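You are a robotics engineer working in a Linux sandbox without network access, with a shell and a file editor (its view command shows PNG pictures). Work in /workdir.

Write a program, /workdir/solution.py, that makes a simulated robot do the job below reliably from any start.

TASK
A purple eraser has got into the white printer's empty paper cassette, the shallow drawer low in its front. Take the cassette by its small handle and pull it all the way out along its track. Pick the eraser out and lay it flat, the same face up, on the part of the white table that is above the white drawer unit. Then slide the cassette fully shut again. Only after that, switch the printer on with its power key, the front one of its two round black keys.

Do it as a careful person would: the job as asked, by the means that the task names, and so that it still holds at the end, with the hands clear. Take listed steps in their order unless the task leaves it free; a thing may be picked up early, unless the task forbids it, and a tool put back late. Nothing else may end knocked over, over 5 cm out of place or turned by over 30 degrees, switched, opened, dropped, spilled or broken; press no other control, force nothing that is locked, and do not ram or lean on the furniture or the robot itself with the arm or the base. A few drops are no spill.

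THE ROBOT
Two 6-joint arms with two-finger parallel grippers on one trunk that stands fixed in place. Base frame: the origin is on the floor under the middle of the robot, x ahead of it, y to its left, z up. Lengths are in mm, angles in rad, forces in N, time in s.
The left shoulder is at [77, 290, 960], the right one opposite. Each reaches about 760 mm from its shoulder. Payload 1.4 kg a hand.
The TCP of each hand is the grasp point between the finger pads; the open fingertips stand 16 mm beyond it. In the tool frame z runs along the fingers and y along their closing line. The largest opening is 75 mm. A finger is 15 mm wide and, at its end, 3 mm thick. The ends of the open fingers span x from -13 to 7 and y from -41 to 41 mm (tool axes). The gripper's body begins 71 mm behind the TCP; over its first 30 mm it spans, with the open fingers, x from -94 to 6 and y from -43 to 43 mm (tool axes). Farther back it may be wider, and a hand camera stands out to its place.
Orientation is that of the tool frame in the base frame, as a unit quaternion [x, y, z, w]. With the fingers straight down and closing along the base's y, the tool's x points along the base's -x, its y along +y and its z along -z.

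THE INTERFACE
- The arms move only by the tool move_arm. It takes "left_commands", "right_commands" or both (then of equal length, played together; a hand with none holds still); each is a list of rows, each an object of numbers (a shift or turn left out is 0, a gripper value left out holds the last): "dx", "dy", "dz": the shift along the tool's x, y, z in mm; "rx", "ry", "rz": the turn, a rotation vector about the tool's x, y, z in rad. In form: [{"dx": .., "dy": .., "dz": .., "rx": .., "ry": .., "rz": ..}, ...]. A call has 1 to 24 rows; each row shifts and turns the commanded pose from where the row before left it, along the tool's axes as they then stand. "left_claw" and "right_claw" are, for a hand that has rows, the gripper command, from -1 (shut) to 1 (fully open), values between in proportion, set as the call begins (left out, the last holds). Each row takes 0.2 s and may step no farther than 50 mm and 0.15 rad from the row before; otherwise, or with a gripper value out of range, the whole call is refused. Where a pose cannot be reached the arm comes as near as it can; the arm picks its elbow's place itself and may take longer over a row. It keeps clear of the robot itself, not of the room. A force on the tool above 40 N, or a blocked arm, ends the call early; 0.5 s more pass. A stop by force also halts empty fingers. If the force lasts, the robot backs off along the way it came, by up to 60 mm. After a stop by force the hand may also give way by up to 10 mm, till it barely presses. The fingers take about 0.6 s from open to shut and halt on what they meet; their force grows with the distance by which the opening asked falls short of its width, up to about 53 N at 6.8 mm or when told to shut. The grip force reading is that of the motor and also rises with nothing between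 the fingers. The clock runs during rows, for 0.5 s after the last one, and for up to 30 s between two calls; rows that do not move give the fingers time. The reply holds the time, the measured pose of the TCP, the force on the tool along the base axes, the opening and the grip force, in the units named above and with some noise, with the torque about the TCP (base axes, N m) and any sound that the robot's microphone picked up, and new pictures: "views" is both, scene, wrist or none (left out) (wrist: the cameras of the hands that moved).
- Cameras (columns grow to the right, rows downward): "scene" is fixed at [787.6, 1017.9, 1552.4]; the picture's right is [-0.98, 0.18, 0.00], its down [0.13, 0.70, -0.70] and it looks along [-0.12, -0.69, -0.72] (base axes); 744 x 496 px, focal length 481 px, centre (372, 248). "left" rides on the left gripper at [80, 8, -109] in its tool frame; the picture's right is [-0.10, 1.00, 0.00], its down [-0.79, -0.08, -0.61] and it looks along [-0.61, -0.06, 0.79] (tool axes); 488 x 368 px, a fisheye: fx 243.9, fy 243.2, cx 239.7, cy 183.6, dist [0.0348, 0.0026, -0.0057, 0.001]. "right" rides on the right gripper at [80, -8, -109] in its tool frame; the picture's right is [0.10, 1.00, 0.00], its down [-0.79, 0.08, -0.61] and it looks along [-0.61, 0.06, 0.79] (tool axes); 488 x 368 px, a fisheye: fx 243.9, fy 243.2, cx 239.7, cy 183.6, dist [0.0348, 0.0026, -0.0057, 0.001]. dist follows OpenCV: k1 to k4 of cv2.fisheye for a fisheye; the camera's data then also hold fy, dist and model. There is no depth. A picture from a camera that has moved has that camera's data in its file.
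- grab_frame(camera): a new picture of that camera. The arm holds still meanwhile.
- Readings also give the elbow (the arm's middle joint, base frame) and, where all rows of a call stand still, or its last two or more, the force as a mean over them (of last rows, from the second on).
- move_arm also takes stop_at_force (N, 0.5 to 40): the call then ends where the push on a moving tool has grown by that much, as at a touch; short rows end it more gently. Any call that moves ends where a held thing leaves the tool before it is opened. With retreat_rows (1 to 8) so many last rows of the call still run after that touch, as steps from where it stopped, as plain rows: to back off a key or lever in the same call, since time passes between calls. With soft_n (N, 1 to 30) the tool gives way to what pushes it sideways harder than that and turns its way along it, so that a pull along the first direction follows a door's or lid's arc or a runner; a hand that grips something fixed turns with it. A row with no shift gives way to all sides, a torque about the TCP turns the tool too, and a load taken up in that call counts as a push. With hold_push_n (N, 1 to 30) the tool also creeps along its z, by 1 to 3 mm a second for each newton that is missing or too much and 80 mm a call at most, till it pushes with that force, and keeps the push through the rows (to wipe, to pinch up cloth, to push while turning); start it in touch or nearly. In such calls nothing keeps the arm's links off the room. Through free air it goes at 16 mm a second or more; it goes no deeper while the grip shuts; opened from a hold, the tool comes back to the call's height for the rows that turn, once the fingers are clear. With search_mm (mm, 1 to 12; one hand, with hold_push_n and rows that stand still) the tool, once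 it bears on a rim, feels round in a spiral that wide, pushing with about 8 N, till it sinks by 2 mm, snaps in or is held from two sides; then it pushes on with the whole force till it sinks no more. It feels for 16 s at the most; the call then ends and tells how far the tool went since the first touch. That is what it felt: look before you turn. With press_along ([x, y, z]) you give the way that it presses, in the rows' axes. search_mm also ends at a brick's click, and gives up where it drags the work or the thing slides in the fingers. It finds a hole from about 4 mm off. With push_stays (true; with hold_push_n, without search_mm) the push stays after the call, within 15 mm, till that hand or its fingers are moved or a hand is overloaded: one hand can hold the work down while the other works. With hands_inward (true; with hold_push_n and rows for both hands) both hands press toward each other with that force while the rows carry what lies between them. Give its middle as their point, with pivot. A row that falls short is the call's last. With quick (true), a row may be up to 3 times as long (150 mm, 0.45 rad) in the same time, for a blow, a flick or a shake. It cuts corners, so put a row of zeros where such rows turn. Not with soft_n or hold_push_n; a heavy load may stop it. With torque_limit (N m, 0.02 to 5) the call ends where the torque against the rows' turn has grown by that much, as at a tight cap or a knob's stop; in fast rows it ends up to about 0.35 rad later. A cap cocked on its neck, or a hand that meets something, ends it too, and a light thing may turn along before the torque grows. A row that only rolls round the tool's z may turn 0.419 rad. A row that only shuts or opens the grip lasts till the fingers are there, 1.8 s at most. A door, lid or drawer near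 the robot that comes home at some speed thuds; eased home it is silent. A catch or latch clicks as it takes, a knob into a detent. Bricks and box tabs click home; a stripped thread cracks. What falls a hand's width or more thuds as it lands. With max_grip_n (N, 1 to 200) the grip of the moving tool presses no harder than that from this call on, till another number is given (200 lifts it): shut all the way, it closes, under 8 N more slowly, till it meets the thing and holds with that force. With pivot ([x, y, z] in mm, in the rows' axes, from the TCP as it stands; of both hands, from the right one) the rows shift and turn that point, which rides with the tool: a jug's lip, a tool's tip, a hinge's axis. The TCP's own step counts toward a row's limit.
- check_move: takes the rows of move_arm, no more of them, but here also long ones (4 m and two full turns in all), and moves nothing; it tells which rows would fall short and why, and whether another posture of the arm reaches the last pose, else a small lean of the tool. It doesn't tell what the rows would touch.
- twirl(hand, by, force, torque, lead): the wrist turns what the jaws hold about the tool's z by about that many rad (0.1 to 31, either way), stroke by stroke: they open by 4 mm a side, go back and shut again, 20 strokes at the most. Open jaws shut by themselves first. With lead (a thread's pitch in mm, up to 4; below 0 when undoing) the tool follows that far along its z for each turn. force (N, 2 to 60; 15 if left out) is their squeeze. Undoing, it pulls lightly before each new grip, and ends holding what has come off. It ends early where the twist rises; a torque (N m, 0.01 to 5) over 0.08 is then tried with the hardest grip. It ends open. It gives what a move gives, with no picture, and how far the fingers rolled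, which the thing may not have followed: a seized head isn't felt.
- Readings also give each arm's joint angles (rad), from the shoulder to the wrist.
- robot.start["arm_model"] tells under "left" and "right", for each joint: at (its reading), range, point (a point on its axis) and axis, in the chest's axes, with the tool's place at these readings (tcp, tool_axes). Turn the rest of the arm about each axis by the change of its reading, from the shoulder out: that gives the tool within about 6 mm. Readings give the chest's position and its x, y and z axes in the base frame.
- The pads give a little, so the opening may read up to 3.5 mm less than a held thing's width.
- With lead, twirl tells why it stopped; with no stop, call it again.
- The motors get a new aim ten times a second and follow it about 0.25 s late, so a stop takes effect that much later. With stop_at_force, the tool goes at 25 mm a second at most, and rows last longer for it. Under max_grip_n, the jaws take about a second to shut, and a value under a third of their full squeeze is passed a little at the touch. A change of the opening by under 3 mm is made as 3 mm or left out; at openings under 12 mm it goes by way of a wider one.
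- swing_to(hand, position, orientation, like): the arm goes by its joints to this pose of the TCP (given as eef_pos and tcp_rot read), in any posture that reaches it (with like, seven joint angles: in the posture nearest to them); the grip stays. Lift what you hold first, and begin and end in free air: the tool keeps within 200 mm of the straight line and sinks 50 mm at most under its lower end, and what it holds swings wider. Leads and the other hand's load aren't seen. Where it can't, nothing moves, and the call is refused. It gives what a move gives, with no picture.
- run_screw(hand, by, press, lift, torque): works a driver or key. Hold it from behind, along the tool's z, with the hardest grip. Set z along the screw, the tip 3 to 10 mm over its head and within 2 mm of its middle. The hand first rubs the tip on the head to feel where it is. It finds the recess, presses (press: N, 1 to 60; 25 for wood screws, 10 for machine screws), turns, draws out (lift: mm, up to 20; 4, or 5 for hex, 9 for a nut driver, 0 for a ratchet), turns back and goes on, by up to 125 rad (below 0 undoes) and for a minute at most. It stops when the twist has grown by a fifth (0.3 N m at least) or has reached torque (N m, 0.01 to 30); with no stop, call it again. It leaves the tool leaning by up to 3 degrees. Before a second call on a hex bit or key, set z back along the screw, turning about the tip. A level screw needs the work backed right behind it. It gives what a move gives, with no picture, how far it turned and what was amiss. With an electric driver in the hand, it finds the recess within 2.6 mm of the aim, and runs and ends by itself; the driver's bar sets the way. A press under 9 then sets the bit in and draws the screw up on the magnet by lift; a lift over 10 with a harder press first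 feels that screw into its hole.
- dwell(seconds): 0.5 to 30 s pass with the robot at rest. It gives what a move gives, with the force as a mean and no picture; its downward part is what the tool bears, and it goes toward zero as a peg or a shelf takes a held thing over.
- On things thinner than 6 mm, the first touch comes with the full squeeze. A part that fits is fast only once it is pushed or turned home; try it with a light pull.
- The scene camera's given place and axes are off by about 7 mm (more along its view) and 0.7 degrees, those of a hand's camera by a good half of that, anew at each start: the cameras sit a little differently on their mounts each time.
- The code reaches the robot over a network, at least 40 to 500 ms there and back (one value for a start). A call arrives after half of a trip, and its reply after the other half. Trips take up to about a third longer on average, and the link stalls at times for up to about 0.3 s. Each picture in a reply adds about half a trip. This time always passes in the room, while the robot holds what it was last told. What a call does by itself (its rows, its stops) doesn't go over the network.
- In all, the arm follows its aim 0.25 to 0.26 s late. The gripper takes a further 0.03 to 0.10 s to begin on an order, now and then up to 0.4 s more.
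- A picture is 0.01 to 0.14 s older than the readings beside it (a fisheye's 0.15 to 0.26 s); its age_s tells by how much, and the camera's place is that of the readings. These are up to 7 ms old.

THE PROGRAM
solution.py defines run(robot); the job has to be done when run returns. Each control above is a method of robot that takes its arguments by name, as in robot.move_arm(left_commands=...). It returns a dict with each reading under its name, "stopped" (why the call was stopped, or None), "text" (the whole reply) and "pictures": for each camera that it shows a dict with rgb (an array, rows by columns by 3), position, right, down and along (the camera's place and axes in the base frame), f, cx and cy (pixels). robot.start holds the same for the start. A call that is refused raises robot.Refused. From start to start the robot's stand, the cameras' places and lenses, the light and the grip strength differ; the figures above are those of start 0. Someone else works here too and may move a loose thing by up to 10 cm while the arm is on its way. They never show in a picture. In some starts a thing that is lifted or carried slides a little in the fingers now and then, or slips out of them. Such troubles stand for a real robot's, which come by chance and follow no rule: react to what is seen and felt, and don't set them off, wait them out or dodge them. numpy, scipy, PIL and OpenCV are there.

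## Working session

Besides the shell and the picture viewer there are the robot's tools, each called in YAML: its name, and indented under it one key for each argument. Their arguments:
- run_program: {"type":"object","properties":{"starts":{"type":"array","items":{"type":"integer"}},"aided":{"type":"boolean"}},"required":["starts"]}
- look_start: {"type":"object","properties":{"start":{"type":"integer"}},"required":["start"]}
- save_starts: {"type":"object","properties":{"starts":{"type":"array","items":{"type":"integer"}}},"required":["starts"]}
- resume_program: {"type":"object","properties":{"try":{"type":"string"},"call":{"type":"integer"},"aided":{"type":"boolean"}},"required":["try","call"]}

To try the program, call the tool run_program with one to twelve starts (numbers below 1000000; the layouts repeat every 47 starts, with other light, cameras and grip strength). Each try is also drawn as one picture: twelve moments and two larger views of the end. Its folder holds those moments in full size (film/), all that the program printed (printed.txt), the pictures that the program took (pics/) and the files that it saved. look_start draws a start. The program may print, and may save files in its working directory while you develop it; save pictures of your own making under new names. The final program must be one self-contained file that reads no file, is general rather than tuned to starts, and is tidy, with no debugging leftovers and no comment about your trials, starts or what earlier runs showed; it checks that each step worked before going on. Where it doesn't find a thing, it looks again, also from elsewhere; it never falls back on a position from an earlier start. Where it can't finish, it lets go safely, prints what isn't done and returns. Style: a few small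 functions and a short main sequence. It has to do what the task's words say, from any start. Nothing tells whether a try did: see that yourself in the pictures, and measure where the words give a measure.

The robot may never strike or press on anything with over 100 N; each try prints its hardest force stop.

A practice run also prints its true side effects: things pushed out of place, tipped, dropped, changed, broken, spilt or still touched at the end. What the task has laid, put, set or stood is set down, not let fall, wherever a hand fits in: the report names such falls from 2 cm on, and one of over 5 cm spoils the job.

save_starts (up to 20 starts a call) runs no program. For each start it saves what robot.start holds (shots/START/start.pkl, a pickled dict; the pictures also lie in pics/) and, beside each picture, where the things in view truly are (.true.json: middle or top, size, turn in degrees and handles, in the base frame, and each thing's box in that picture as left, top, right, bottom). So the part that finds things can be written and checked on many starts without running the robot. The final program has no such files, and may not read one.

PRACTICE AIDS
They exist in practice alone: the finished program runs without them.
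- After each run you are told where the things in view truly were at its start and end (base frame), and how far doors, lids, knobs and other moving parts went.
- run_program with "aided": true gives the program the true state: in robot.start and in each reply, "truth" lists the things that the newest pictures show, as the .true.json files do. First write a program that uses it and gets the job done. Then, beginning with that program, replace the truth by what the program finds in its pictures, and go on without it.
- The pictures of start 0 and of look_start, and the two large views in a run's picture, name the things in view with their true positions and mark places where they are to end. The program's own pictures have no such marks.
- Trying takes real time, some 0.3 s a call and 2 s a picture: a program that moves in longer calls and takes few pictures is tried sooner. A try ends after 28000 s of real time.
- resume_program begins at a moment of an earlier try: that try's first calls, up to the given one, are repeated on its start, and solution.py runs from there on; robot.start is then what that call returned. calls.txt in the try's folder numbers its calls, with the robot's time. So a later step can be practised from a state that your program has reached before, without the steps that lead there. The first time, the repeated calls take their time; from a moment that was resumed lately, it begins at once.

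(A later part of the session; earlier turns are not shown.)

run_program:
  starts: [24683,37519,58204,83961,121357,209846,318725,402913,537168,649052,751439,872606]

```text
start 24683: the program ran to its end; ended at 343 s after 231 calls; force stops 0; side effects: none; picture: runs/036_start24683/film.png
truly, at the start (base frame, mm): printer paper cassette middle [750.0, -133.0, 770.0], slid to 0.0 (shut 0.0, open 125.0); white table top [750.0, 380.0, 757.0], turned -90.0 degrees; printer power key middle [724.0, -25.0, 817.0], slid to -0.0 (shut 0.0, open 2.0); roll end cap middle [582.0, -552.0, 908.0], turned -90.0 degrees; roll end cap middle [584.0, -604.0, 909.0], turned -90.0 degrees; roll end cap middle [581.0, -686.0, 917.0], turned -90.0 degrees; roll end cap middle [579.0, -691.0, 857.0], turned -90.0 degrees; roll end cap middle [582.0, -740.0, 973.0], turned -90.0 degrees; roll end cap middle [586.0, -746.0, 911.0], turned -90.0 degrees; roll end cap middle [592.0, -744.0, 1027.0], turned -90.0 degrees
truly, at the end (base frame, mm): printer paper cassette middle [749.0, -133.0, 770.0], slid to 0.1 (shut 0.0, open 125.0); eraser middle [677.0, 421.0, 763.0], turned -178.0 degrees; white table top [750.0, 380.0, 757.0], turned -90.0 degrees; printer power key middle [724.0, -25.0, 817.0], slid to -0.0 (shut 0.0, open 2.0); roll end cap middle [582.0, -552.0, 908.0], turned -90.0 degrees; roll end cap middle [584.0, -604.0, 909.0], turned -90.0 degrees; hole punch lever middle [710.0, 162.0, 815.0], turned to -0.0 degrees (shut 0.0, open 16.0)
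truly, parts that move: printer paper cassette slides from 0 (shut) to 125 (open) mm: 0 at the start, 0 to 125 on the way, 0.1 at the end; printer power key slides from 0 (shut) to 2 (open) mm: -0 at the start, -0 to 0.7 on the way, -0 at the end; hole punch lever turns from 0 (shut) to 16 (open) degrees: -0 at the start, -0 to -0 on the way, -0 at the end; printer print key slides from 0 (shut) to 2 (open) mm: -0 at the start, -0 to -0 on the way, -0 at the end; stapler arm turns from 0 (shut) to 9 (open) degrees: -0 at the start, -0 to -0 on the way, -0 at the end; printer lid turns from 0 (shut) to 85 (open) degrees: -0 at the start, -0 to -0 on the way, -0 at the end; top white drawer unit drawer slides from 0 (shut) to 265 (open) mm: 0 at the start, 0 to 0 on the way, 0 at the end; swatch book cover turns from 0 (shut) to 180 (open) degrees: -0 at the start, -0 to -0 on the way, -0 at the end

start 37519: the program ran to its end; ended at 280 s after 184 calls; force stops 0; side effects: none; picture: runs/036_start37519/film.png
truly, at the start (base frame, mm): printer paper cassette middle [750.0, -133.0, 770.0], slid to 0.0 (shut 0.0, open 125.0); white table top [750.0, 380.0, 757.0], turned -90.0 degrees; printer power key middle [724.0, -25.0, 817.0], slid to -0.0 (shut 0.0, open 2.0); hole punch lever middle [710.0, 162.0, 815.0], turned to -0.0 degrees (shut 0.0, open 16.0); roll end cap middle [582.0, -552.0, 908.0], turned -90.0 degrees
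truly, at the end (base frame, mm): printer paper cassette middle [749.0, -133.0, 770.0], slid to 0.1 (shut 0.0, open 125.0); eraser middle [673.0, 411.0, 763.0], turned 0.0 degrees; white table top [750.0, 380.0, 757.0], turned -90.0 degrees; printer power key middle [723.0, -26.0, 817.0], slid to -0.0 (shut 0.0, open 2.0); roll end cap middle [582.0, -552.0, 908.0], turned -90.0 degrees; roll end cap middle [584.0, -604.0, 909.0], turned -90.0 degrees; hole punch lever middle [710.0, 162.0, 815.0], turned to -0.0 degrees (shut 0.0, open 16.0)
truly, parts that move: printer paper cassette slides from 0 (shut) to 125 (open) mm: 0 at the start, 0 to 125 on the way, 0.1 at the end; printer power key slides from 0 (shut) to 2 (open) mm: -0 at the start, -0 to 0.1 on the way, -0 at the end; hole punch lever turns from 0 (shut) to 16 (open) degrees: -0 at the start, -0 to -0 on the way, -0 at the end; printer print key slides from 0 (shut) to 2 (open) mm: -0 at the start, -0 to -0 on the way, -0 at the end; stapler arm turns from 0 (shut) to 9 (open) degrees: -0 at the start, -0 to -0 on the way, -0 at the end; printer lid turns from 0 (shut) to 85 (open) degrees: -0 at the start, -0 to -0 on the way, -0 at the end; top white drawer unit drawer slides from 0 (shut) to 265 (open) mm: 0 at the start, 0 to 0 on the way, 0 at the end; swatch book cover turns from 0 (shut) to 180 (open) degrees: -0 at the start, -0 to -0 on the way, -0 at the end

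start 58204: the program ran to its end; ended at 262 s after 185 calls; force stops 0; side effects: none; picture: runs/036_start58204/film.png
truly, at the start (base frame, mm): printer paper cassette middle [750.0, -133.0, 770.0], slid to 0.0 (shut 0.0, open 125.0); white table top [750.0, 380.0, 757.0], turned -90.0 degrees; printer power key middle [724.0, -25.0, 817.0], slid to -0.0 (shut 0.0, open 2.0); roll end cap middle [582.0, -552.0, 908.0], turned -90.0 degrees; roll end cap middle [584.0, -604.0, 909.0], turned -90.0 degrees; roll end cap middle [581.0, -686.0, 917.0], turned -90.0 degrees; roll end cap middle [579.0, -691.0, 857.0], turned -90.0 degrees; roll end cap middle [582.0, -740.0, 973.0], turned -90.0 degrees; roll end cap middle [586.0, -746.0, 911.0], turned -90.0 degrees; roll end cap middle [592.0, -744.0, 1027.0], turned -90.0 degrees
truly, at the end (base frame, mm): printer paper cassette middle [749.0, -133.0, 770.0], slid to 0.1 (shut 0.0, open 125.0); eraser middle [677.0, 411.0, 763.0], turned -1.0 degrees; white table top [750.0, 380.0, 757.0], turned -90.0 degrees; printer power key middle [724.0, -25.0, 817.0], slid to -0.0 (shut 0.0, open 2.0); roll end cap middle [582.0, -552.0, 908.0], turned -90.0 degrees; roll end cap middle [584.0, -604.0, 909.0], turned -90.0 degrees; hole punch lever middle [710.0, 162.0, 815.0], turned to -0.0 degrees (shut 0.0, open 16.0)
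truly, parts that move: printer paper cassette slides from 0 (shut) to 125 (open) mm: 0 at the start, 0 to 125 on the way, 0.1 at the end; printer power key slides from 0 (shut) to 2 (open) mm: -0 at the start, -0 to 0.7 on the way, -0 at the end; hole punch lever turns from 0 (shut) to 16 (open) degrees: -0 at the start, -0 to -0 on the way, -0 at the end; printer print key slides from 0 (shut) to 2 (open) mm: -0 at the start, -0 to -0 on the way, -0 at the end; stapler arm turns from 0 (shut) to 9 (open) degrees: -0 at the start, -0 to -0 on the way, -0 at the end; printer lid turns from 0 (shut) to 85 (open) degrees: -0 at the start, -0 to -0 on the way, -0 at the end; top white drawer unit drawer slides from 0 (shut) to 265 (open) mm: 0 at the start, 0 to 0 on the way, 0 at the end; swatch book cover turns from 0 (shut) to 180 (open) degrees: -0 at the start, -0 to -0 on the way, -0 at the end

start 83961: the program ran to its end; ended at 221 s after 141 calls; force stops 0; side effects: none; picture: runs/036_start83961/film.png
truly, at the start (base frame, mm): printer paper cassette middle [700.0, -133.0, 770.0], slid to 0.0 (shut 0.0, open 125.0); white table top [700.0, 380.0, 757.0], turned -90.0 degrees; printer power key middle [674.0, -25.0, 817.0], slid to -0.0 (shut 0.0, open 2.0); hole punch lever middle [660.0, 162.0, 815.0], turned to -0.0 degrees (shut 0.0, open 16.0); hole punch middle [670.0, 160.0, 776.0], turned -100.0 degrees
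truly, at the end (base frame, mm): printer paper cassette middle [700.0, -133.0, 770.0], slid to 0.1 (shut 0.0, open 125.0); eraser middle [624.0, 409.0, 763.0], turned -1.0 degrees; white table top [700.0, 380.0, 757.0], turned -90.0 degrees; printer power key middle [674.0, -25.0, 817.0], slid to -0.0 (shut 0.0, open 2.0); roll end cap middle [532.0, -552.0, 908.0], turned -90.0 degrees; roll end cap middle [534.0, -604.0, 909.0], turned -90.0 degrees; hole punch lever middle [660.0, 162.0, 815.0], turned to -0.0 degrees (shut 0.0, open 16.0); printer lid middle [734.0, -270.0, 842.0], turned to -0.0 degrees (shut 0.0, open 85.0); hole punch middle [670.0, 160.0, 776.0], turned -100.0 degrees; roll end cap middle [531.0, -686.0, 917.0], turned -90.0 degrees; glitter gold vinyl roll middle [696.0, -552.0, 908.0], turned -90.0 degrees
truly, parts that move: printer paper cassette slides from 0 (shut) to 125 (open) mm: 0 at the start, 0 to 125 on the way, 0.1 at the end; printer power key slides from 0 (shut) to 2 (open) mm: -0 at the start, -0 to 0.8 on the way, -0 at the end; hole punch lever turns from 0 (shut) to 16 (open) degrees: -0 at the start, -0 to -0 on the way, -0 at the end; printer print key slides from 0 (shut) to 2 (open) mm: -0 at the start, -0 to -0 on the way, -0 at the end; stapler arm turns from 0 (shut) to 9 (open) degrees: -0 at the start, -0 to -0 on the way, -0 at the end; printer lid turns from 0 (shut) to 85 (open) degrees: -0 at the start, -0 to -0 on the way, -0 at the end; top white drawer unit drawer slides from 0 (shut) to 265 (open) mm: 0 at the start, 0 to 0 on the way, 0 at the end; swatch book cover turns from 0 (shut) to 180 (open) degrees: -0 at the start, -0 to -0 on the way, -0 at the end

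start 121357: the program ran to its end; ended at 255 s after 180 calls; force stops 0; side effects: none; picture: runs/036_start121357/film.png
truly, at the start (base frame, mm): printer paper cassette middle [750.0, -133.0, 770.0], slid to 0.0 (shut 0.0, open 125.0); white table top [750.0, 380.0, 757.0], turned -90.0 degrees; printer power key middle [724.0, -25.0, 817.0], slid to -0.0 (shut 0.0, open 2.0); roll end cap middle [582.0, -552.0, 908.0], turned -90.0 degrees; roll end cap middle [584.0, -604.0, 909.0], turned -90.0 degrees; roll end cap middle [581.0, -686.0, 917.0], turned -90.0 degrees; roll end cap middle [579.0, -691.0, 857.0], turned -90.0 degrees; roll end cap middle [582.0, -740.0, 973.0], turned -90.0 degrees; hole punch lever middle [710.0, 162.0, 815.0], turned to -0.0 degrees (shut 0.0, open 16.0); roll end cap middle [592.0, -744.0, 1027.0], turned -90.0 degrees
truly, at the end (base frame, mm): printer paper cassette middle [748.0, -133.0, 770.0], slid to 0.1 (shut 0.0, open 125.0); eraser middle [674.0, 408.0, 763.0], turned 0.0 degrees; white table top [750.0, 380.0, 757.0], turned -90.0 degrees; printer power key middle [722.0, -26.0, 817.0], slid to -0.0 (shut 0.0, open 2.0); roll end cap middle [582.0, -552.0, 908.0], turned -90.0 degrees; roll end cap middle [584.0, -604.0, 909.0], turned -90.0 degrees; hole punch lever middle [710.0, 162.0, 815.0], turned to -0.0 degrees (shut 0.0, open 16.0)
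truly, parts that move: printer paper cassette slides from 0 (shut) to 125 (open) mm: 0 at the start, 0 to 125 on the way, 0.1 at the end; printer power key slides from 0 (shut) to 2 (open) mm: -0 at the start, -0 to 0.7 on the way, -0 at the end; hole punch lever turns from 0 (shut) to 16 (open) degrees: -0 at the start, -0 to -0 on the way, -0 at the end; printer print key slides from 0 (shut) to 2 (open) mm: -0 at the start, -0 to -0 on the way, -0 at the end; stapler arm turns from 0 (shut) to 9 (open) degrees: -0 at the start, -0 to -0 on the way, -0 at the end; printer lid turns from 0 (shut) to 85 (open) degrees: -0 at the start, -0 to -0 on the way, -0 at the end; top white drawer unit drawer slides from 0 (shut) to 265 (open) mm: 0 at the start, 0 to 0 on the way, 0 at the end; swatch book cover turns from 0 (shut) to 180 (open) degrees: -0 at the start, -0 to -0 on the way, -0 at the end

start 209846: the program ran to its end; ended at 199 s after 135 calls; force stops 0; side effects: none; picture: runs/036_start209846/film.png
truly, at the start (base frame, mm): printer paper cassette middle [700.0, -133.0, 770.0], slid to 0.0 (shut 0.0, open 125.0); white table top [700.0, 380.0, 757.0], turned -90.0 degrees; printer power key middle [674.0, -25.0, 817.0], slid to -0.0 (shut 0.0, open 2.0); hole punch lever middle [660.0, 162.0, 815.0], turned to -0.0 degrees (shut 0.0, open 16.0)
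truly, at the end (base frame, mm): printer paper cassette middle [699.0, -133.0, 770.0], slid to 0.1 (shut 0.0, open 125.0); eraser middle [630.0, 398.0, 763.0], turned -1.0 degrees; white table top [700.0, 380.0, 757.0], turned -90.0 degrees; printer power key middle [673.0, -26.0, 817.0], slid to -0.0 (shut 0.0, open 2.0); roll end cap middle [532.0, -552.0, 908.0], turned -90.0 degrees; roll end cap middle [534.0, -604.0, 909.0], turned -90.0 degrees; hole punch lever middle [660.0, 162.0, 815.0], turned to -0.0 degrees (shut 0.0, open 16.0); hole punch middle [670.0, 160.0, 776.0], turned -100.0 degrees; printer lid middle [733.0, -270.0, 842.0], turned to -0.0 degrees (shut 0.0, open 85.0); roll end cap middle [531.0, -686.0, 917.0], turned -90.0 degrees; glitter gold vinyl roll middle [696.0, -552.0, 908.0], turned -90.0 degrees
truly, parts that move: printer paper cassette slides from 0 (shut) to 125 (open) mm: 0 at the start, 0 to 125 on the way, 0.1 at the end; printer power key slides from 0 (shut) to 2 (open) mm: -0 at the start, -0 to 1.3 on the way, -0 at the end; hole punch lever turns from 0 (shut) to 16 (open) degrees: -0 at the start, -0 to -0 on the way, -0 at the end; stapler arm turns from 0 (shut) to 9 (open) degrees: -0 at the start, -0 to -0 on the way, -0 at the end; printer print key slides from 0 (shut) to 2 (open) mm: -0 at the start, -0 to -0 on the way, -0 at the end; printer lid turns from 0 (shut) to 85 (open) degrees: -0 at the start, -0 to -0 on the way, -0 at the end; top white drawer unit drawer slides from 0 (shut) to 265 (open) mm: 0 at the start, 0 to 0 on the way, 0 at the end; swatch book cover turns from 0 (shut) to 180 (open) degrees: -0 at the start, -0 to -0 on the way, -0 at the end

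start 318725: the program ran to its end; ended at 259 s after 190 calls; force stops 0; side effects: none; picture: runs/036_start318725/film.png
truly, at the start (base frame, mm): printer paper cassette middle [750.0, -133.0, 770.0], slid to 0.0 (shut 0.0, open 125.0); white table top [750.0, 380.0, 757.0], turned -90.0 degrees; printer power key middle [724.0, -25.0, 817.0], slid to -0.0 (shut 0.0, open 2.0); hole punch lever middle [710.0, 162.0, 815.0], turned to -0.0 degrees (shut 0.0, open 16.0); roll end cap middle [582.0, -552.0, 908.0], turned -90.0 degrees
truly, at the end (base frame, mm): printer paper cassette middle [749.0, -133.0, 770.0], slid to 0.1 (shut 0.0, open 125.0); eraser middle [674.0, 410.0, 763.0], turned 0.0 degrees; white table top [750.0, 380.0, 757.0], turned -90.0 degrees; printer power key middle [724.0, -25.0, 817.0], slid to -0.0 (shut 0.0, open 2.0); roll end cap middle [582.0, -552.0, 908.0], turned -90.0 degrees; roll end cap middle [584.0, -604.0, 909.0], turned -90.0 degrees; hole punch lever middle [710.0, 162.0, 815.0], turned to -0.0 degrees (shut 0.0, open 16.0)
truly, parts that move: printer paper cassette slides from 0 (shut) to 125 (open) mm: 0 at the start, 0 to 125 on the way, 0.1 at the end; printer power key slides from 0 (shut) to 2 (open) mm: -0 at the start, -0 to 0.7 on the way, -0 at the end; hole punch lever turns from 0 (shut) to 16 (open) degrees: -0 at the start, -0 to -0 on the way, -0 at the end; printer print key slides from 0 (shut) to 2 (open) mm: -0 at the start, -0 to -0 on the way, -0 at the end; stapler arm turns from 0 (shut) to 9 (open) degrees: -0 at the start, -0 to -0 on the way, -0 at the end; printer lid turns from 0 (shut) to 85 (open) degrees: -0 at the start, -0 to -0 on the way, -0 at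 the end; top white drawer unit drawer slides from 0 (shut) to 265 (open) mm: 0 at the start, 0 to 0 on the way, 0 at the end; swatch book cover turns from 0 (shut) to 180 (open) degrees: -0 at the start, -0 to -0 on the way, -0 at the end

start 402913: the program ran to its end; ended at 189 s after 141 calls; force stops 0; side effects: none; picture: runs/036_start402913/film.png
truly, at the start (base frame, mm): printer paper cassette middle [700.0, -133.0, 770.0], slid to 0.0 (shut 0.0, open 125.0); white table top [700.0, 380.0, 757.0], turned -90.0 degrees; printer power key middle [674.0, -25.0, 817.0], slid to -0.0 (shut 0.0, open 2.0); roll end cap middle [532.0, -552.0, 908.0], turned -90.0 degrees; printer lid middle [734.0, -270.0, 842.0], turned to -0.0 degrees (shut 0.0, open 85.0); printer print key middle [714.0, -25.0, 831.0], slid to -0.0 (shut 0.0, open 2.0)
truly, at the end (base frame, mm): printer paper cassette middle [699.0, -133.0, 770.0], slid to 0.1 (shut 0.0, open 125.0); eraser middle [628.0, 414.0, 763.0], turned -91.0 degrees; white table top [700.0, 380.0, 757.0], turned -90.0 degrees; printer power key middle [674.0, -25.0, 817.0], slid to -0.0 (shut 0.0, open 2.0); roll end cap middle [532.0, -552.0, 908.0], turned -90.0 degrees; roll end cap middle [534.0, -604.0, 909.0], turned -90.0 degrees; hole punch lever middle [660.0, 162.0, 815.0], turned to -0.0 degrees (shut 0.0, open 16.0); hole punch middle [670.0, 160.0, 776.0], turned -100.0 degrees; printer lid middle [733.0, -270.0, 842.0], turned to -0.0 degrees (shut 0.0, open 85.0); roll end cap middle [531.0, -686.0, 917.0], turned -90.0 degrees; glitter gold vinyl roll middle [696.0, -552.0, 908.0], turned -90.0 degrees
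truly, parts that move: printer paper cassette slides from 0 (shut) to 125 (open) mm: 0 at the start, 0 to 125 on the way, 0.1 at the end; printer power key slides from 0 (shut) to 2 (open) mm: -0 at the start, -0 to 1 on the way, -0 at the end; printer lid turns from 0 (shut) to 85 (open) degrees: -0 at the start, -0 to -0 on the way, -0 at the end; printer print key slides from 0 (shut) to 2 (open) mm: -0 at the start, -0 to -0 on the way, -0 at the end; hole punch lever turns from 0 (shut) to 16 (open) degrees: -0 at the start, -0 to -0 on the way, -0 at the end; stapler arm turns from 0 (shut) to 9 (open) degrees: -0 at the start, -0 to -0 on the way, -0 at the end; top white drawer unit drawer slides from 0 (shut) to 265 (open) mm: 0 at the start, 0 to 0 on the way, 0 at the end; swatch book cover turns from 0 (shut) to 180 (open) degrees: -0 at the start, -0 to -0 on the way, -0 at the end

start 537168: the program ran to its end; ended at 230 s after 139 calls; force stops 0; side effects: none; picture: runs/036_start537168/film.png
truly, at the start (base frame, mm): printer paper cassette middle [750.0, -83.0, 770.0], slid to 0.0 (shut 0.0, open 125.0); white table top [750.0, 430.0, 757.0], turned -90.0 degrees; printer power key middle [724.0, 25.0, 817.0], slid to -0.0 (shut 0.0, open 2.0); hole punch lever middle [710.0, 212.0, 815.0], turned to -0.0 degrees (shut 0.0, open 16.0)
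truly, at the end (base frame, mm): printer paper cassette middle [750.0, -83.0, 770.0], slid to 0.1 (shut 0.0, open 125.0); eraser middle [681.0, 458.0, 763.0], turned -90.0 degrees; white table top [750.0, 430.0, 757.0], turned -90.0 degrees; printer power key middle [724.0, 25.0, 817.0], slid to -0.0 (shut 0.0, open 2.0); roll end cap middle [582.0, -502.0, 908.0], turned -90.0 degrees; roll end cap middle [584.0, -554.0, 909.0], turned -90.0 degrees; hole punch lever middle [710.0, 212.0, 815.0], turned to -0.0 degrees (shut 0.0, open 16.0); roll end cap middle [581.0, -636.0, 917.0], turned -90.0 degrees; roll end cap middle [579.0, -641.0, 857.0], turned -90.0 degrees; hole punch middle [720.0, 210.0, 776.0], turned -100.0 degrees
truly, parts that move: printer paper cassette slides from 0 (shut) to 125 (open) mm: 0 at the start, 0 to 125 on the way, 0.1 at the end; printer power key slides from 0 (shut) to 2 (open) mm: -0 at the start, -0 to 0.2 on the way, -0 at the end; hole punch lever turns from 0 (shut) to 16 (open) degrees: -0 at the start, -0 to -0 on the way, -0 at the end; printer print key slides from 0 (shut) to 2 (open) mm: -0 at the start, -0 to -0 on the way, -0 at the end; stapler arm turns from 0 (shut) to 9 (open) degrees: -0 at the start, -0 to -0 on the way, -0 at the end; printer lid turns from 0 (shut) to 85 (open) degrees: -0 at the start, -0 to -0 on the way, -0 at the end; top white drawer unit drawer slides from 0 (shut) to 265 (open) mm: 0 at the start, 0 to 0 on the way, 0 at the end; swatch book cover turns from 0 (shut) to 180 (open) degrees: -0 at the start, -0 to -0 on the way, -0 at the end

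start 649052: the program ran to its end; ended at 188 s after 139 calls; force stops 0; side effects: none; picture: runs/036_start649052/film.png
truly, at the start (base frame, mm): printer paper cassette middle [700.0, -133.0, 770.0], slid to 0.0 (shut 0.0, open 125.0); white table top [700.0, 380.0, 757.0], turned -90.0 degrees; printer power key middle [674.0, -25.0, 817.0], slid to -0.0 (shut 0.0, open 2.0); hole punch lever middle [660.0, 162.0, 815.0], turned to -0.0 degrees (shut 0.0, open 16.0); roll end cap middle [532.0, -552.0, 908.0], turned -90.0 degrees; printer lid middle [734.0, -270.0, 842.0], turned to -0.0 degrees (shut 0.0, open 85.0); hole punch middle [670.0, 160.0, 776.0], turned -100.0 degrees; printer print key middle [714.0, -25.0, 831.0], slid to -0.0 (shut 0.0, open 2.0); roll end cap middle [534.0, -604.0, 909.0], turned -90.0 degrees
truly, at the end (base frame, mm): printer paper cassette middle [700.0, -133.0, 770.0], slid to 0.0 (shut 0.0, open 125.0); eraser middle [631.0, 412.0, 763.0], turned 1.0 degrees; white table top [700.0, 380.0, 757.0], turned -90.0 degrees; printer power key middle [674.0, -25.0, 817.0], slid to -0.0 (shut 0.0, open 2.0); roll end cap middle [532.0, -552.0, 908.0], turned -90.0 degrees; roll end cap middle [534.0, -604.0, 909.0], turned -90.0 degrees; hole punch lever middle [660.0, 162.0, 815.0], turned to -0.0 degrees (shut 0.0, open 16.0); hole punch middle [670.0, 160.0, 776.0], turned -100.0 degrees; printer lid middle [733.0, -270.0, 842.0], turned to -0.0 degrees (shut 0.0, open 85.0); roll end cap middle [531.0, -686.0, 917.0], turned -90.0 degrees; glitter gold vinyl roll middle [696.0, -552.0, 908.0], turned -90.0 degrees
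truly, parts that move: printer paper cassette slides from 0 (shut) to 125 (open) mm: 0 at the start, 0 to 125 on the way, 0 at the end; printer power key slides from 0 (shut) to 2 (open) mm: -0 at the start, -0 to 1.4 on the way, -0 at the end; hole punch lever turns from 0 (shut) to 16 (open) degrees: -0 at the start, -0 to -0 on the way, -0 at the end; printer lid turns from 0 (shut) to 85 (open) degrees: -0 at the start, -0 to -0 on the way, -0 at the end; printer print key slides from 0 (shut) to 2 (open) mm: -0 at the start, -0 to -0 on the way, -0 at the end; stapler arm turns from 0 (shut) to 9 (open) degrees: -0 at the start, -0 to -0 on the way, -0 at the end; top white drawer unit drawer slides from 0 (shut) to 265 (open) mm: 0 at the start, 0 to 0 on the way, 0 at the end; swatch book cover turns from 0 (shut) to 180 (open) degrees: -0 at the start, -0 to -0 on the way, -0 at the end

start 751439: the program ran to its end; ended at 245 s after 189 calls; force stops 0; side effects: none; picture: runs/036_start751439/film.png
truly, at the start (base frame, mm): printer paper cassette middle [750.0, -133.0, 770.0], slid to 0.0 (shut 0.0, open 125.0); white table top [750.0, 380.0, 757.0], turned -90.0 degrees; printer power key middle [724.0, -25.0, 817.0], slid to -0.0 (shut 0.0, open 2.0); hole punch lever middle [710.0, 162.0, 815.0], turned to -0.0 degrees (shut 0.0, open 16.0)
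truly, at the end (base frame, mm): printer paper cassette middle [750.0, -133.0, 770.0], slid to 0.1 (shut 0.0, open 125.0); eraser middle [676.0, 419.0, 763.0], turned 0.0 degrees; white table top [750.0, 380.0, 757.0], turned -90.0 degrees; printer power key middle [724.0, -25.0, 817.0], slid to -0.0 (shut 0.0, open 2.0); roll end cap middle [582.0, -552.0, 908.0], turned -90.0 degrees; roll end cap middle [584.0, -604.0, 909.0], turned -90.0 degrees; hole punch lever middle [710.0, 162.0, 815.0], turned to -0.0 degrees (shut 0.0, open 16.0)
truly, parts that move: printer paper cassette slides from 0 (shut) to 125 (open) mm: 0 at the start, 0 to 125 on the way, 0.1 at the end; printer power key slides from 0 (shut) to 2 (open) mm: -0 at the start, -0 to 0.6 on the way, -0 at the end; hole punch lever turns from 0 (shut) to 16 (open) degrees: -0 at the start, -0 to -0 on the way, -0 at the end; printer print key slides from 0 (shut) to 2 (open) mm: -0 at the start, -0 to -0 on the way, -0 at the end; stapler arm turns from 0 (shut) to 9 (open) degrees: -0 at the start, -0 to -0 on the way, -0 at the end; printer lid turns from 0 (shut) to 85 (open) degrees: -0 at the start, -0 to -0 on the way, -0 at the end; top white drawer unit drawer slides from 0 (shut) to 265 (open) mm: 0 at the start, 0 to 0 on the way, 0 at the end; swatch book cover turns from 0 (shut) to 180 (open) degrees: -0 at the start, -0 to -0 on the way, -0 at the end

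start 872606: the program ran to its end; ended at 229 s after 142 calls; force stops 0; side effects: none; picture: runs/036_start872606/film.png
truly, at the start (base frame, mm): printer paper cassette middle [700.0, -133.0, 770.0], slid to 0.0 (shut 0.0, open 125.0); white table top [700.0, 380.0, 757.0], turned -90.0 degrees; printer power key middle [674.0, -25.0, 817.0], slid to -0.0 (shut 0.0, open 2.0); hole punch lever middle [660.0, 162.0, 815.0], turned to -0.0 degrees (shut 0.0, open 16.0); hole punch middle [670.0, 160.0, 776.0], turned -100.0 degrees; printer print key middle [714.0, -25.0, 831.0], slid to -0.0 (shut 0.0, open 2.0)
truly, at the end (base frame, mm): printer paper cassette middle [699.0, -133.0, 770.0], slid to 0.1 (shut 0.0, open 125.0); eraser middle [623.0, 404.0, 763.0], turned 0.0 degrees; white table top [700.0, 380.0, 757.0], turned -90.0 degrees; printer power key middle [674.0, -25.0, 817.0], slid to -0.0 (shut 0.0, open 2.0); roll end cap middle [532.0, -552.0, 908.0], turned -90.0 degrees; roll end cap middle [534.0, -604.0, 909.0], turned -90.0 degrees; hole punch lever middle [660.0, 162.0, 815.0], turned to -0.0 degrees (shut 0.0, open 16.0); hole punch middle [670.0, 160.0, 776.0], turned -100.0 degrees; printer lid middle [733.0, -270.0, 842.0], turned to -0.0 degrees (shut 0.0, open 85.0); roll end cap middle [531.0, -686.0, 917.0], turned -90.0 degrees
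truly, parts that move: printer paper cassette slides from 0 (shut) to 125 (open) mm: 0 at the start, 0 to 125 on the way, 0.1 at the end; printer power key slides from 0 (shut) to 2 (open) mm: -0 at the start, -0 to 0.5 on the way, -0 at the end; hole punch lever turns from 0 (shut) to 16 (open) degrees: -0 at the start, -0 to -0 on the way, -0 at the end; printer print key slides from 0 (shut) to 2 (open) mm: -0 at the start, -0 to -0 on the way, -0 at the end; stapler arm turns from 0 (shut) to 9 (open) degrees: -0 at the start, -0 to -0 on the way, -0 at the end; printer lid turns from 0 (shut) to 85 (open) degrees: -0 at the start, -0 to -0 on the way, -0 at the end; top white drawer unit drawer slides from 0 (shut) to 265 (open) mm: 0 at the start, 0 to 0 on the way, 0 at the end; swatch book cover turns from 0 (shut) to 180 (open) degrees: -0 at the start, -0 to -0 on the way, -0 at the end
```

```bash
cd /workdir && cp solution.py solution_v29.py && rm -rf src_v29 && cp -r src src_v29; cat chk3.py; for d in runs/036_start*; do echo "$d: $(wc -c < $d/printed.txt) $(head -c 300 $d/printed.txt)"; done; python chk3.py 036; ls pics/chk_zoom_036.png
```

```text
import sys, glob, cv2, numpy as np
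run=sys.argv[1]
dirs=sorted(glob.glob(f'runs/{run}_start*'))
def purple(im):
    c=np.log(cv2.GaussianBlur(im.astype(np.float32),(0,0),0.9)+12); b,g,r=c.transpose(2,0,1)
    m=((r+b)/2-g>0.17)&(r-g>0.05)&(b-g>0.03)
    n,_,st,ce=cv2.connectedComponentsWithStats(np.uint8(m))
    return [(ce[i],st[i]) for i in range(1,n) if 60<st[i,4]<900]
def crop(im,c,w,h,s):
    p=cv2.copyMakeBorder(im,h,h,w,w,cv2.BORDER_CONSTANT)
    x,y=int(c[0])+w,int(c[1])+h
    o=p[y-h//2:y+h//2,x-w//2:x+w//2]
    o=np.uint8(np.clip(o*(235/np.percentile(o,98)),0,255))
    return cv2.resize(o,None,fx=s,fy=s,interpolation=cv2.INTER_CUBIC)
tiles=[]
for d in dirs:
    fs=sorted(glob.glob(d+'/pics/*_left.png')+glob.glob(d+'/pics/*_right.png'))
    last=cv2.imread(fs[-1])[::-1,::-1].copy()
    er=None
    for f in [f for f in fs if 'left' in f][::-1]:
        im=cv2.imread(f)[::-1,::-1].copy()
        sp=[(c,s) for c,s in purple(im) if c[1]>265 and 172<c[0]<260]
        if sp: er=crop(im,max(sp,key=lambda t:t[1][4])[0],72,72,2.5); break
    if er is None: er=np.zeros((180,180,3),np.uint8)
    t=np.hstack([crop(last,(235 if 'left' in fs[-1] else 272,270),120,72,2.5),er])
    cv2.putText(t,d.split('start')[-1],(305,18),0,0.6,(0,0,255),2)
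    tiles.append(cv2.copyMakeBorder(t,3,3,3,3,cv2.BORDER_CONSTANT))
while len(tiles)%3: tiles.append(0*tiles[0])
cv2.imwrite(f'pics/chk_zoom_{run}.png',np.vstack([np.hstack(tiles[i:i+3]) for i in range(0,len(tiles),3)]))
runs/036_start121357: 0 
runs/036_start209846: 0 
runs/036_start24683: 0 
runs/036_start318725: 0 
runs/036_start37519: 0 
runs/036_start402913: 0 
runs/036_start537168: 0 
runs/036_start58204: 0 
runs/036_start649052: 0 
runs/036_start751439: 0 
runs/036_start83961: 0 
runs/036_start872606: 0 
pics/chk_zoom_036.png
```

View /workdir/pics/chk_zoom_036.png

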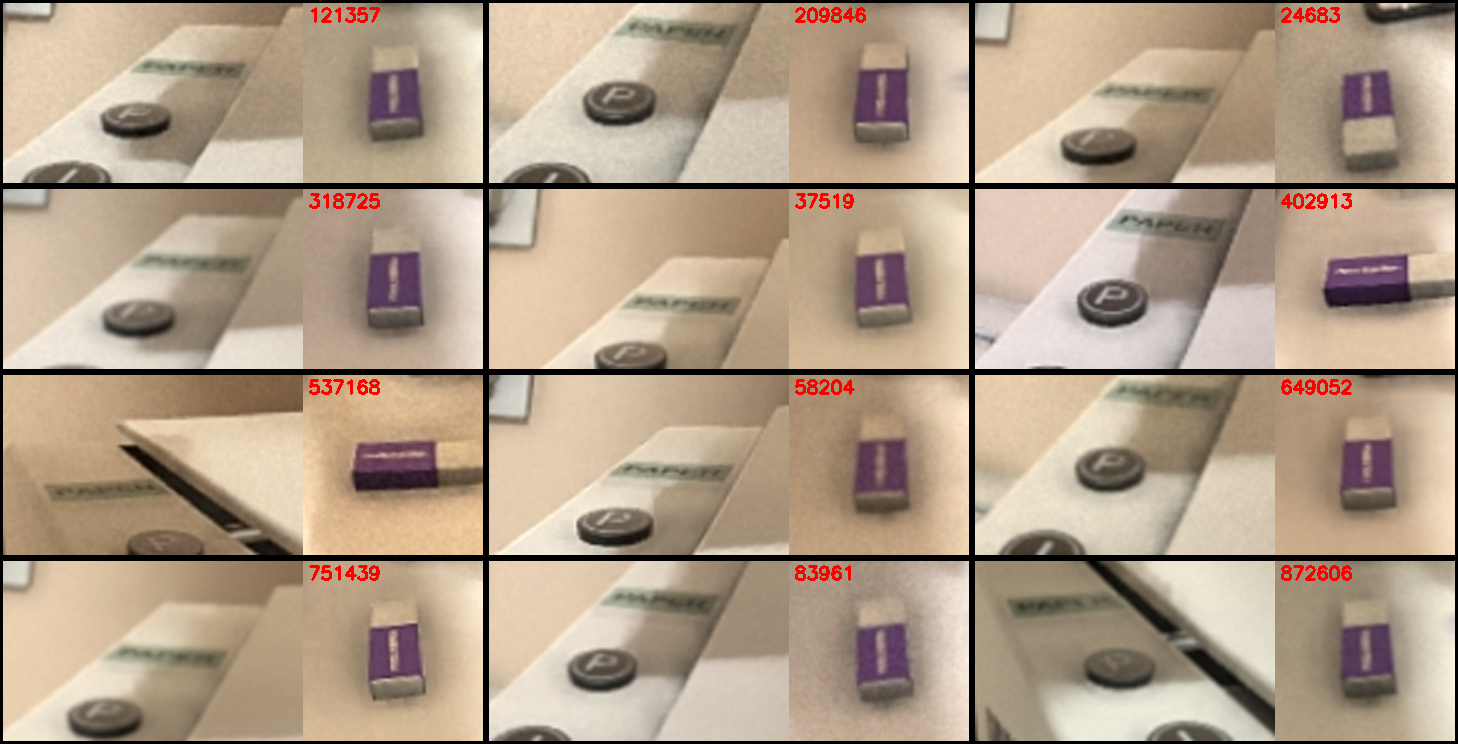

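View /workdir/runs/036_start24683/film.png

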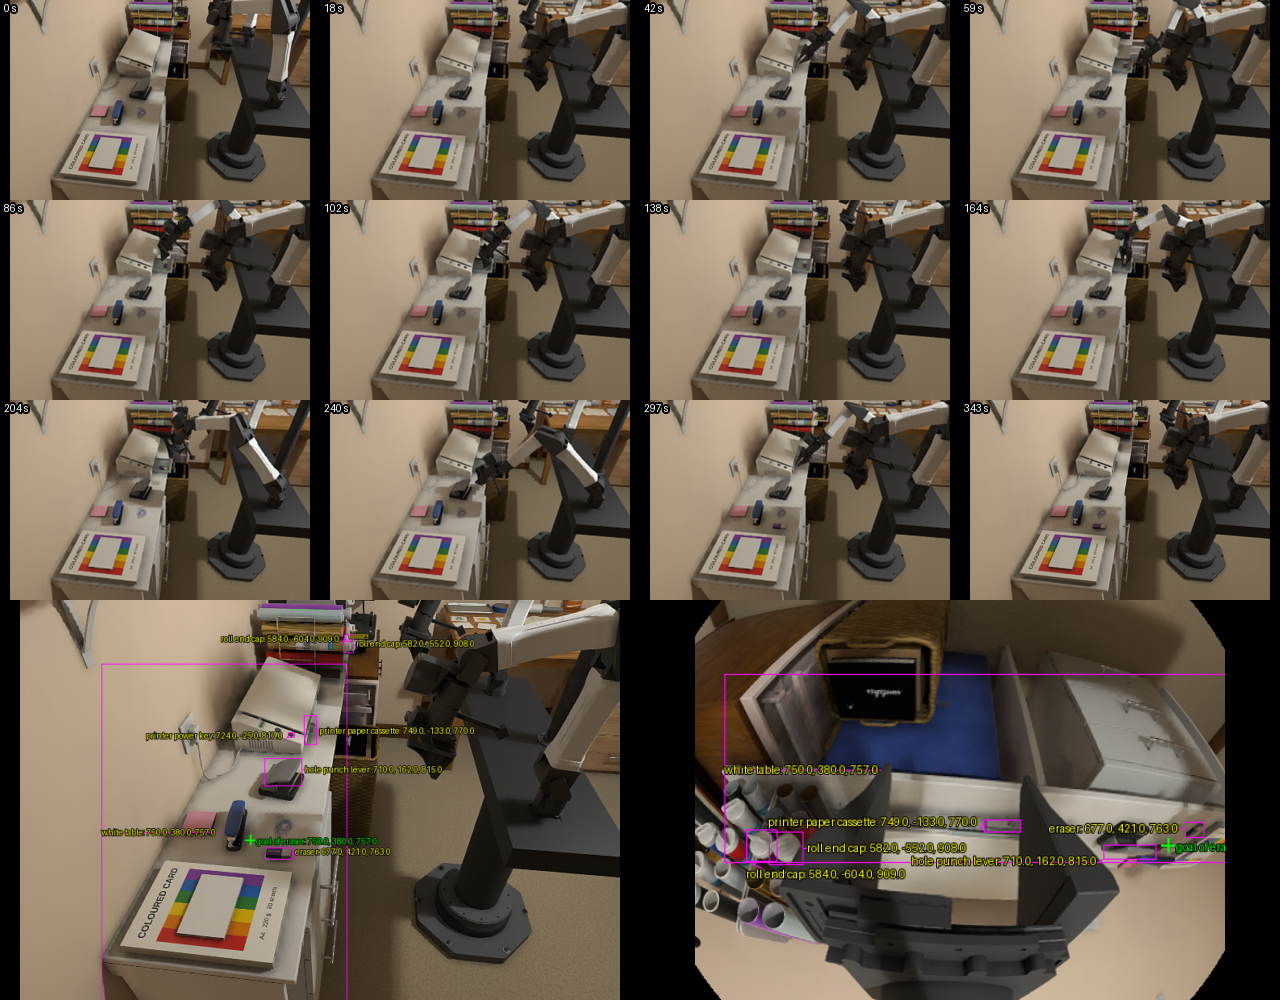

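```bash
cd /workdir && head -5 runs/036_start24683/calls.txt | cut -c1-300; echo; grep -n "max_grip_n" runs/036_start24683/calls.txt | cut -c1-260; ls runs/036_start24683; cmp solution.py solution_v29.py && echo same
```

```text
1 2.3 s move_arm
2 3.2 s move_arm
3 5.5 s move_arm
4 7.9 s move_arm
5 8.8 s move_arm

calls.txt
film
film.png
pics
printed.txt
solution.py
same
```

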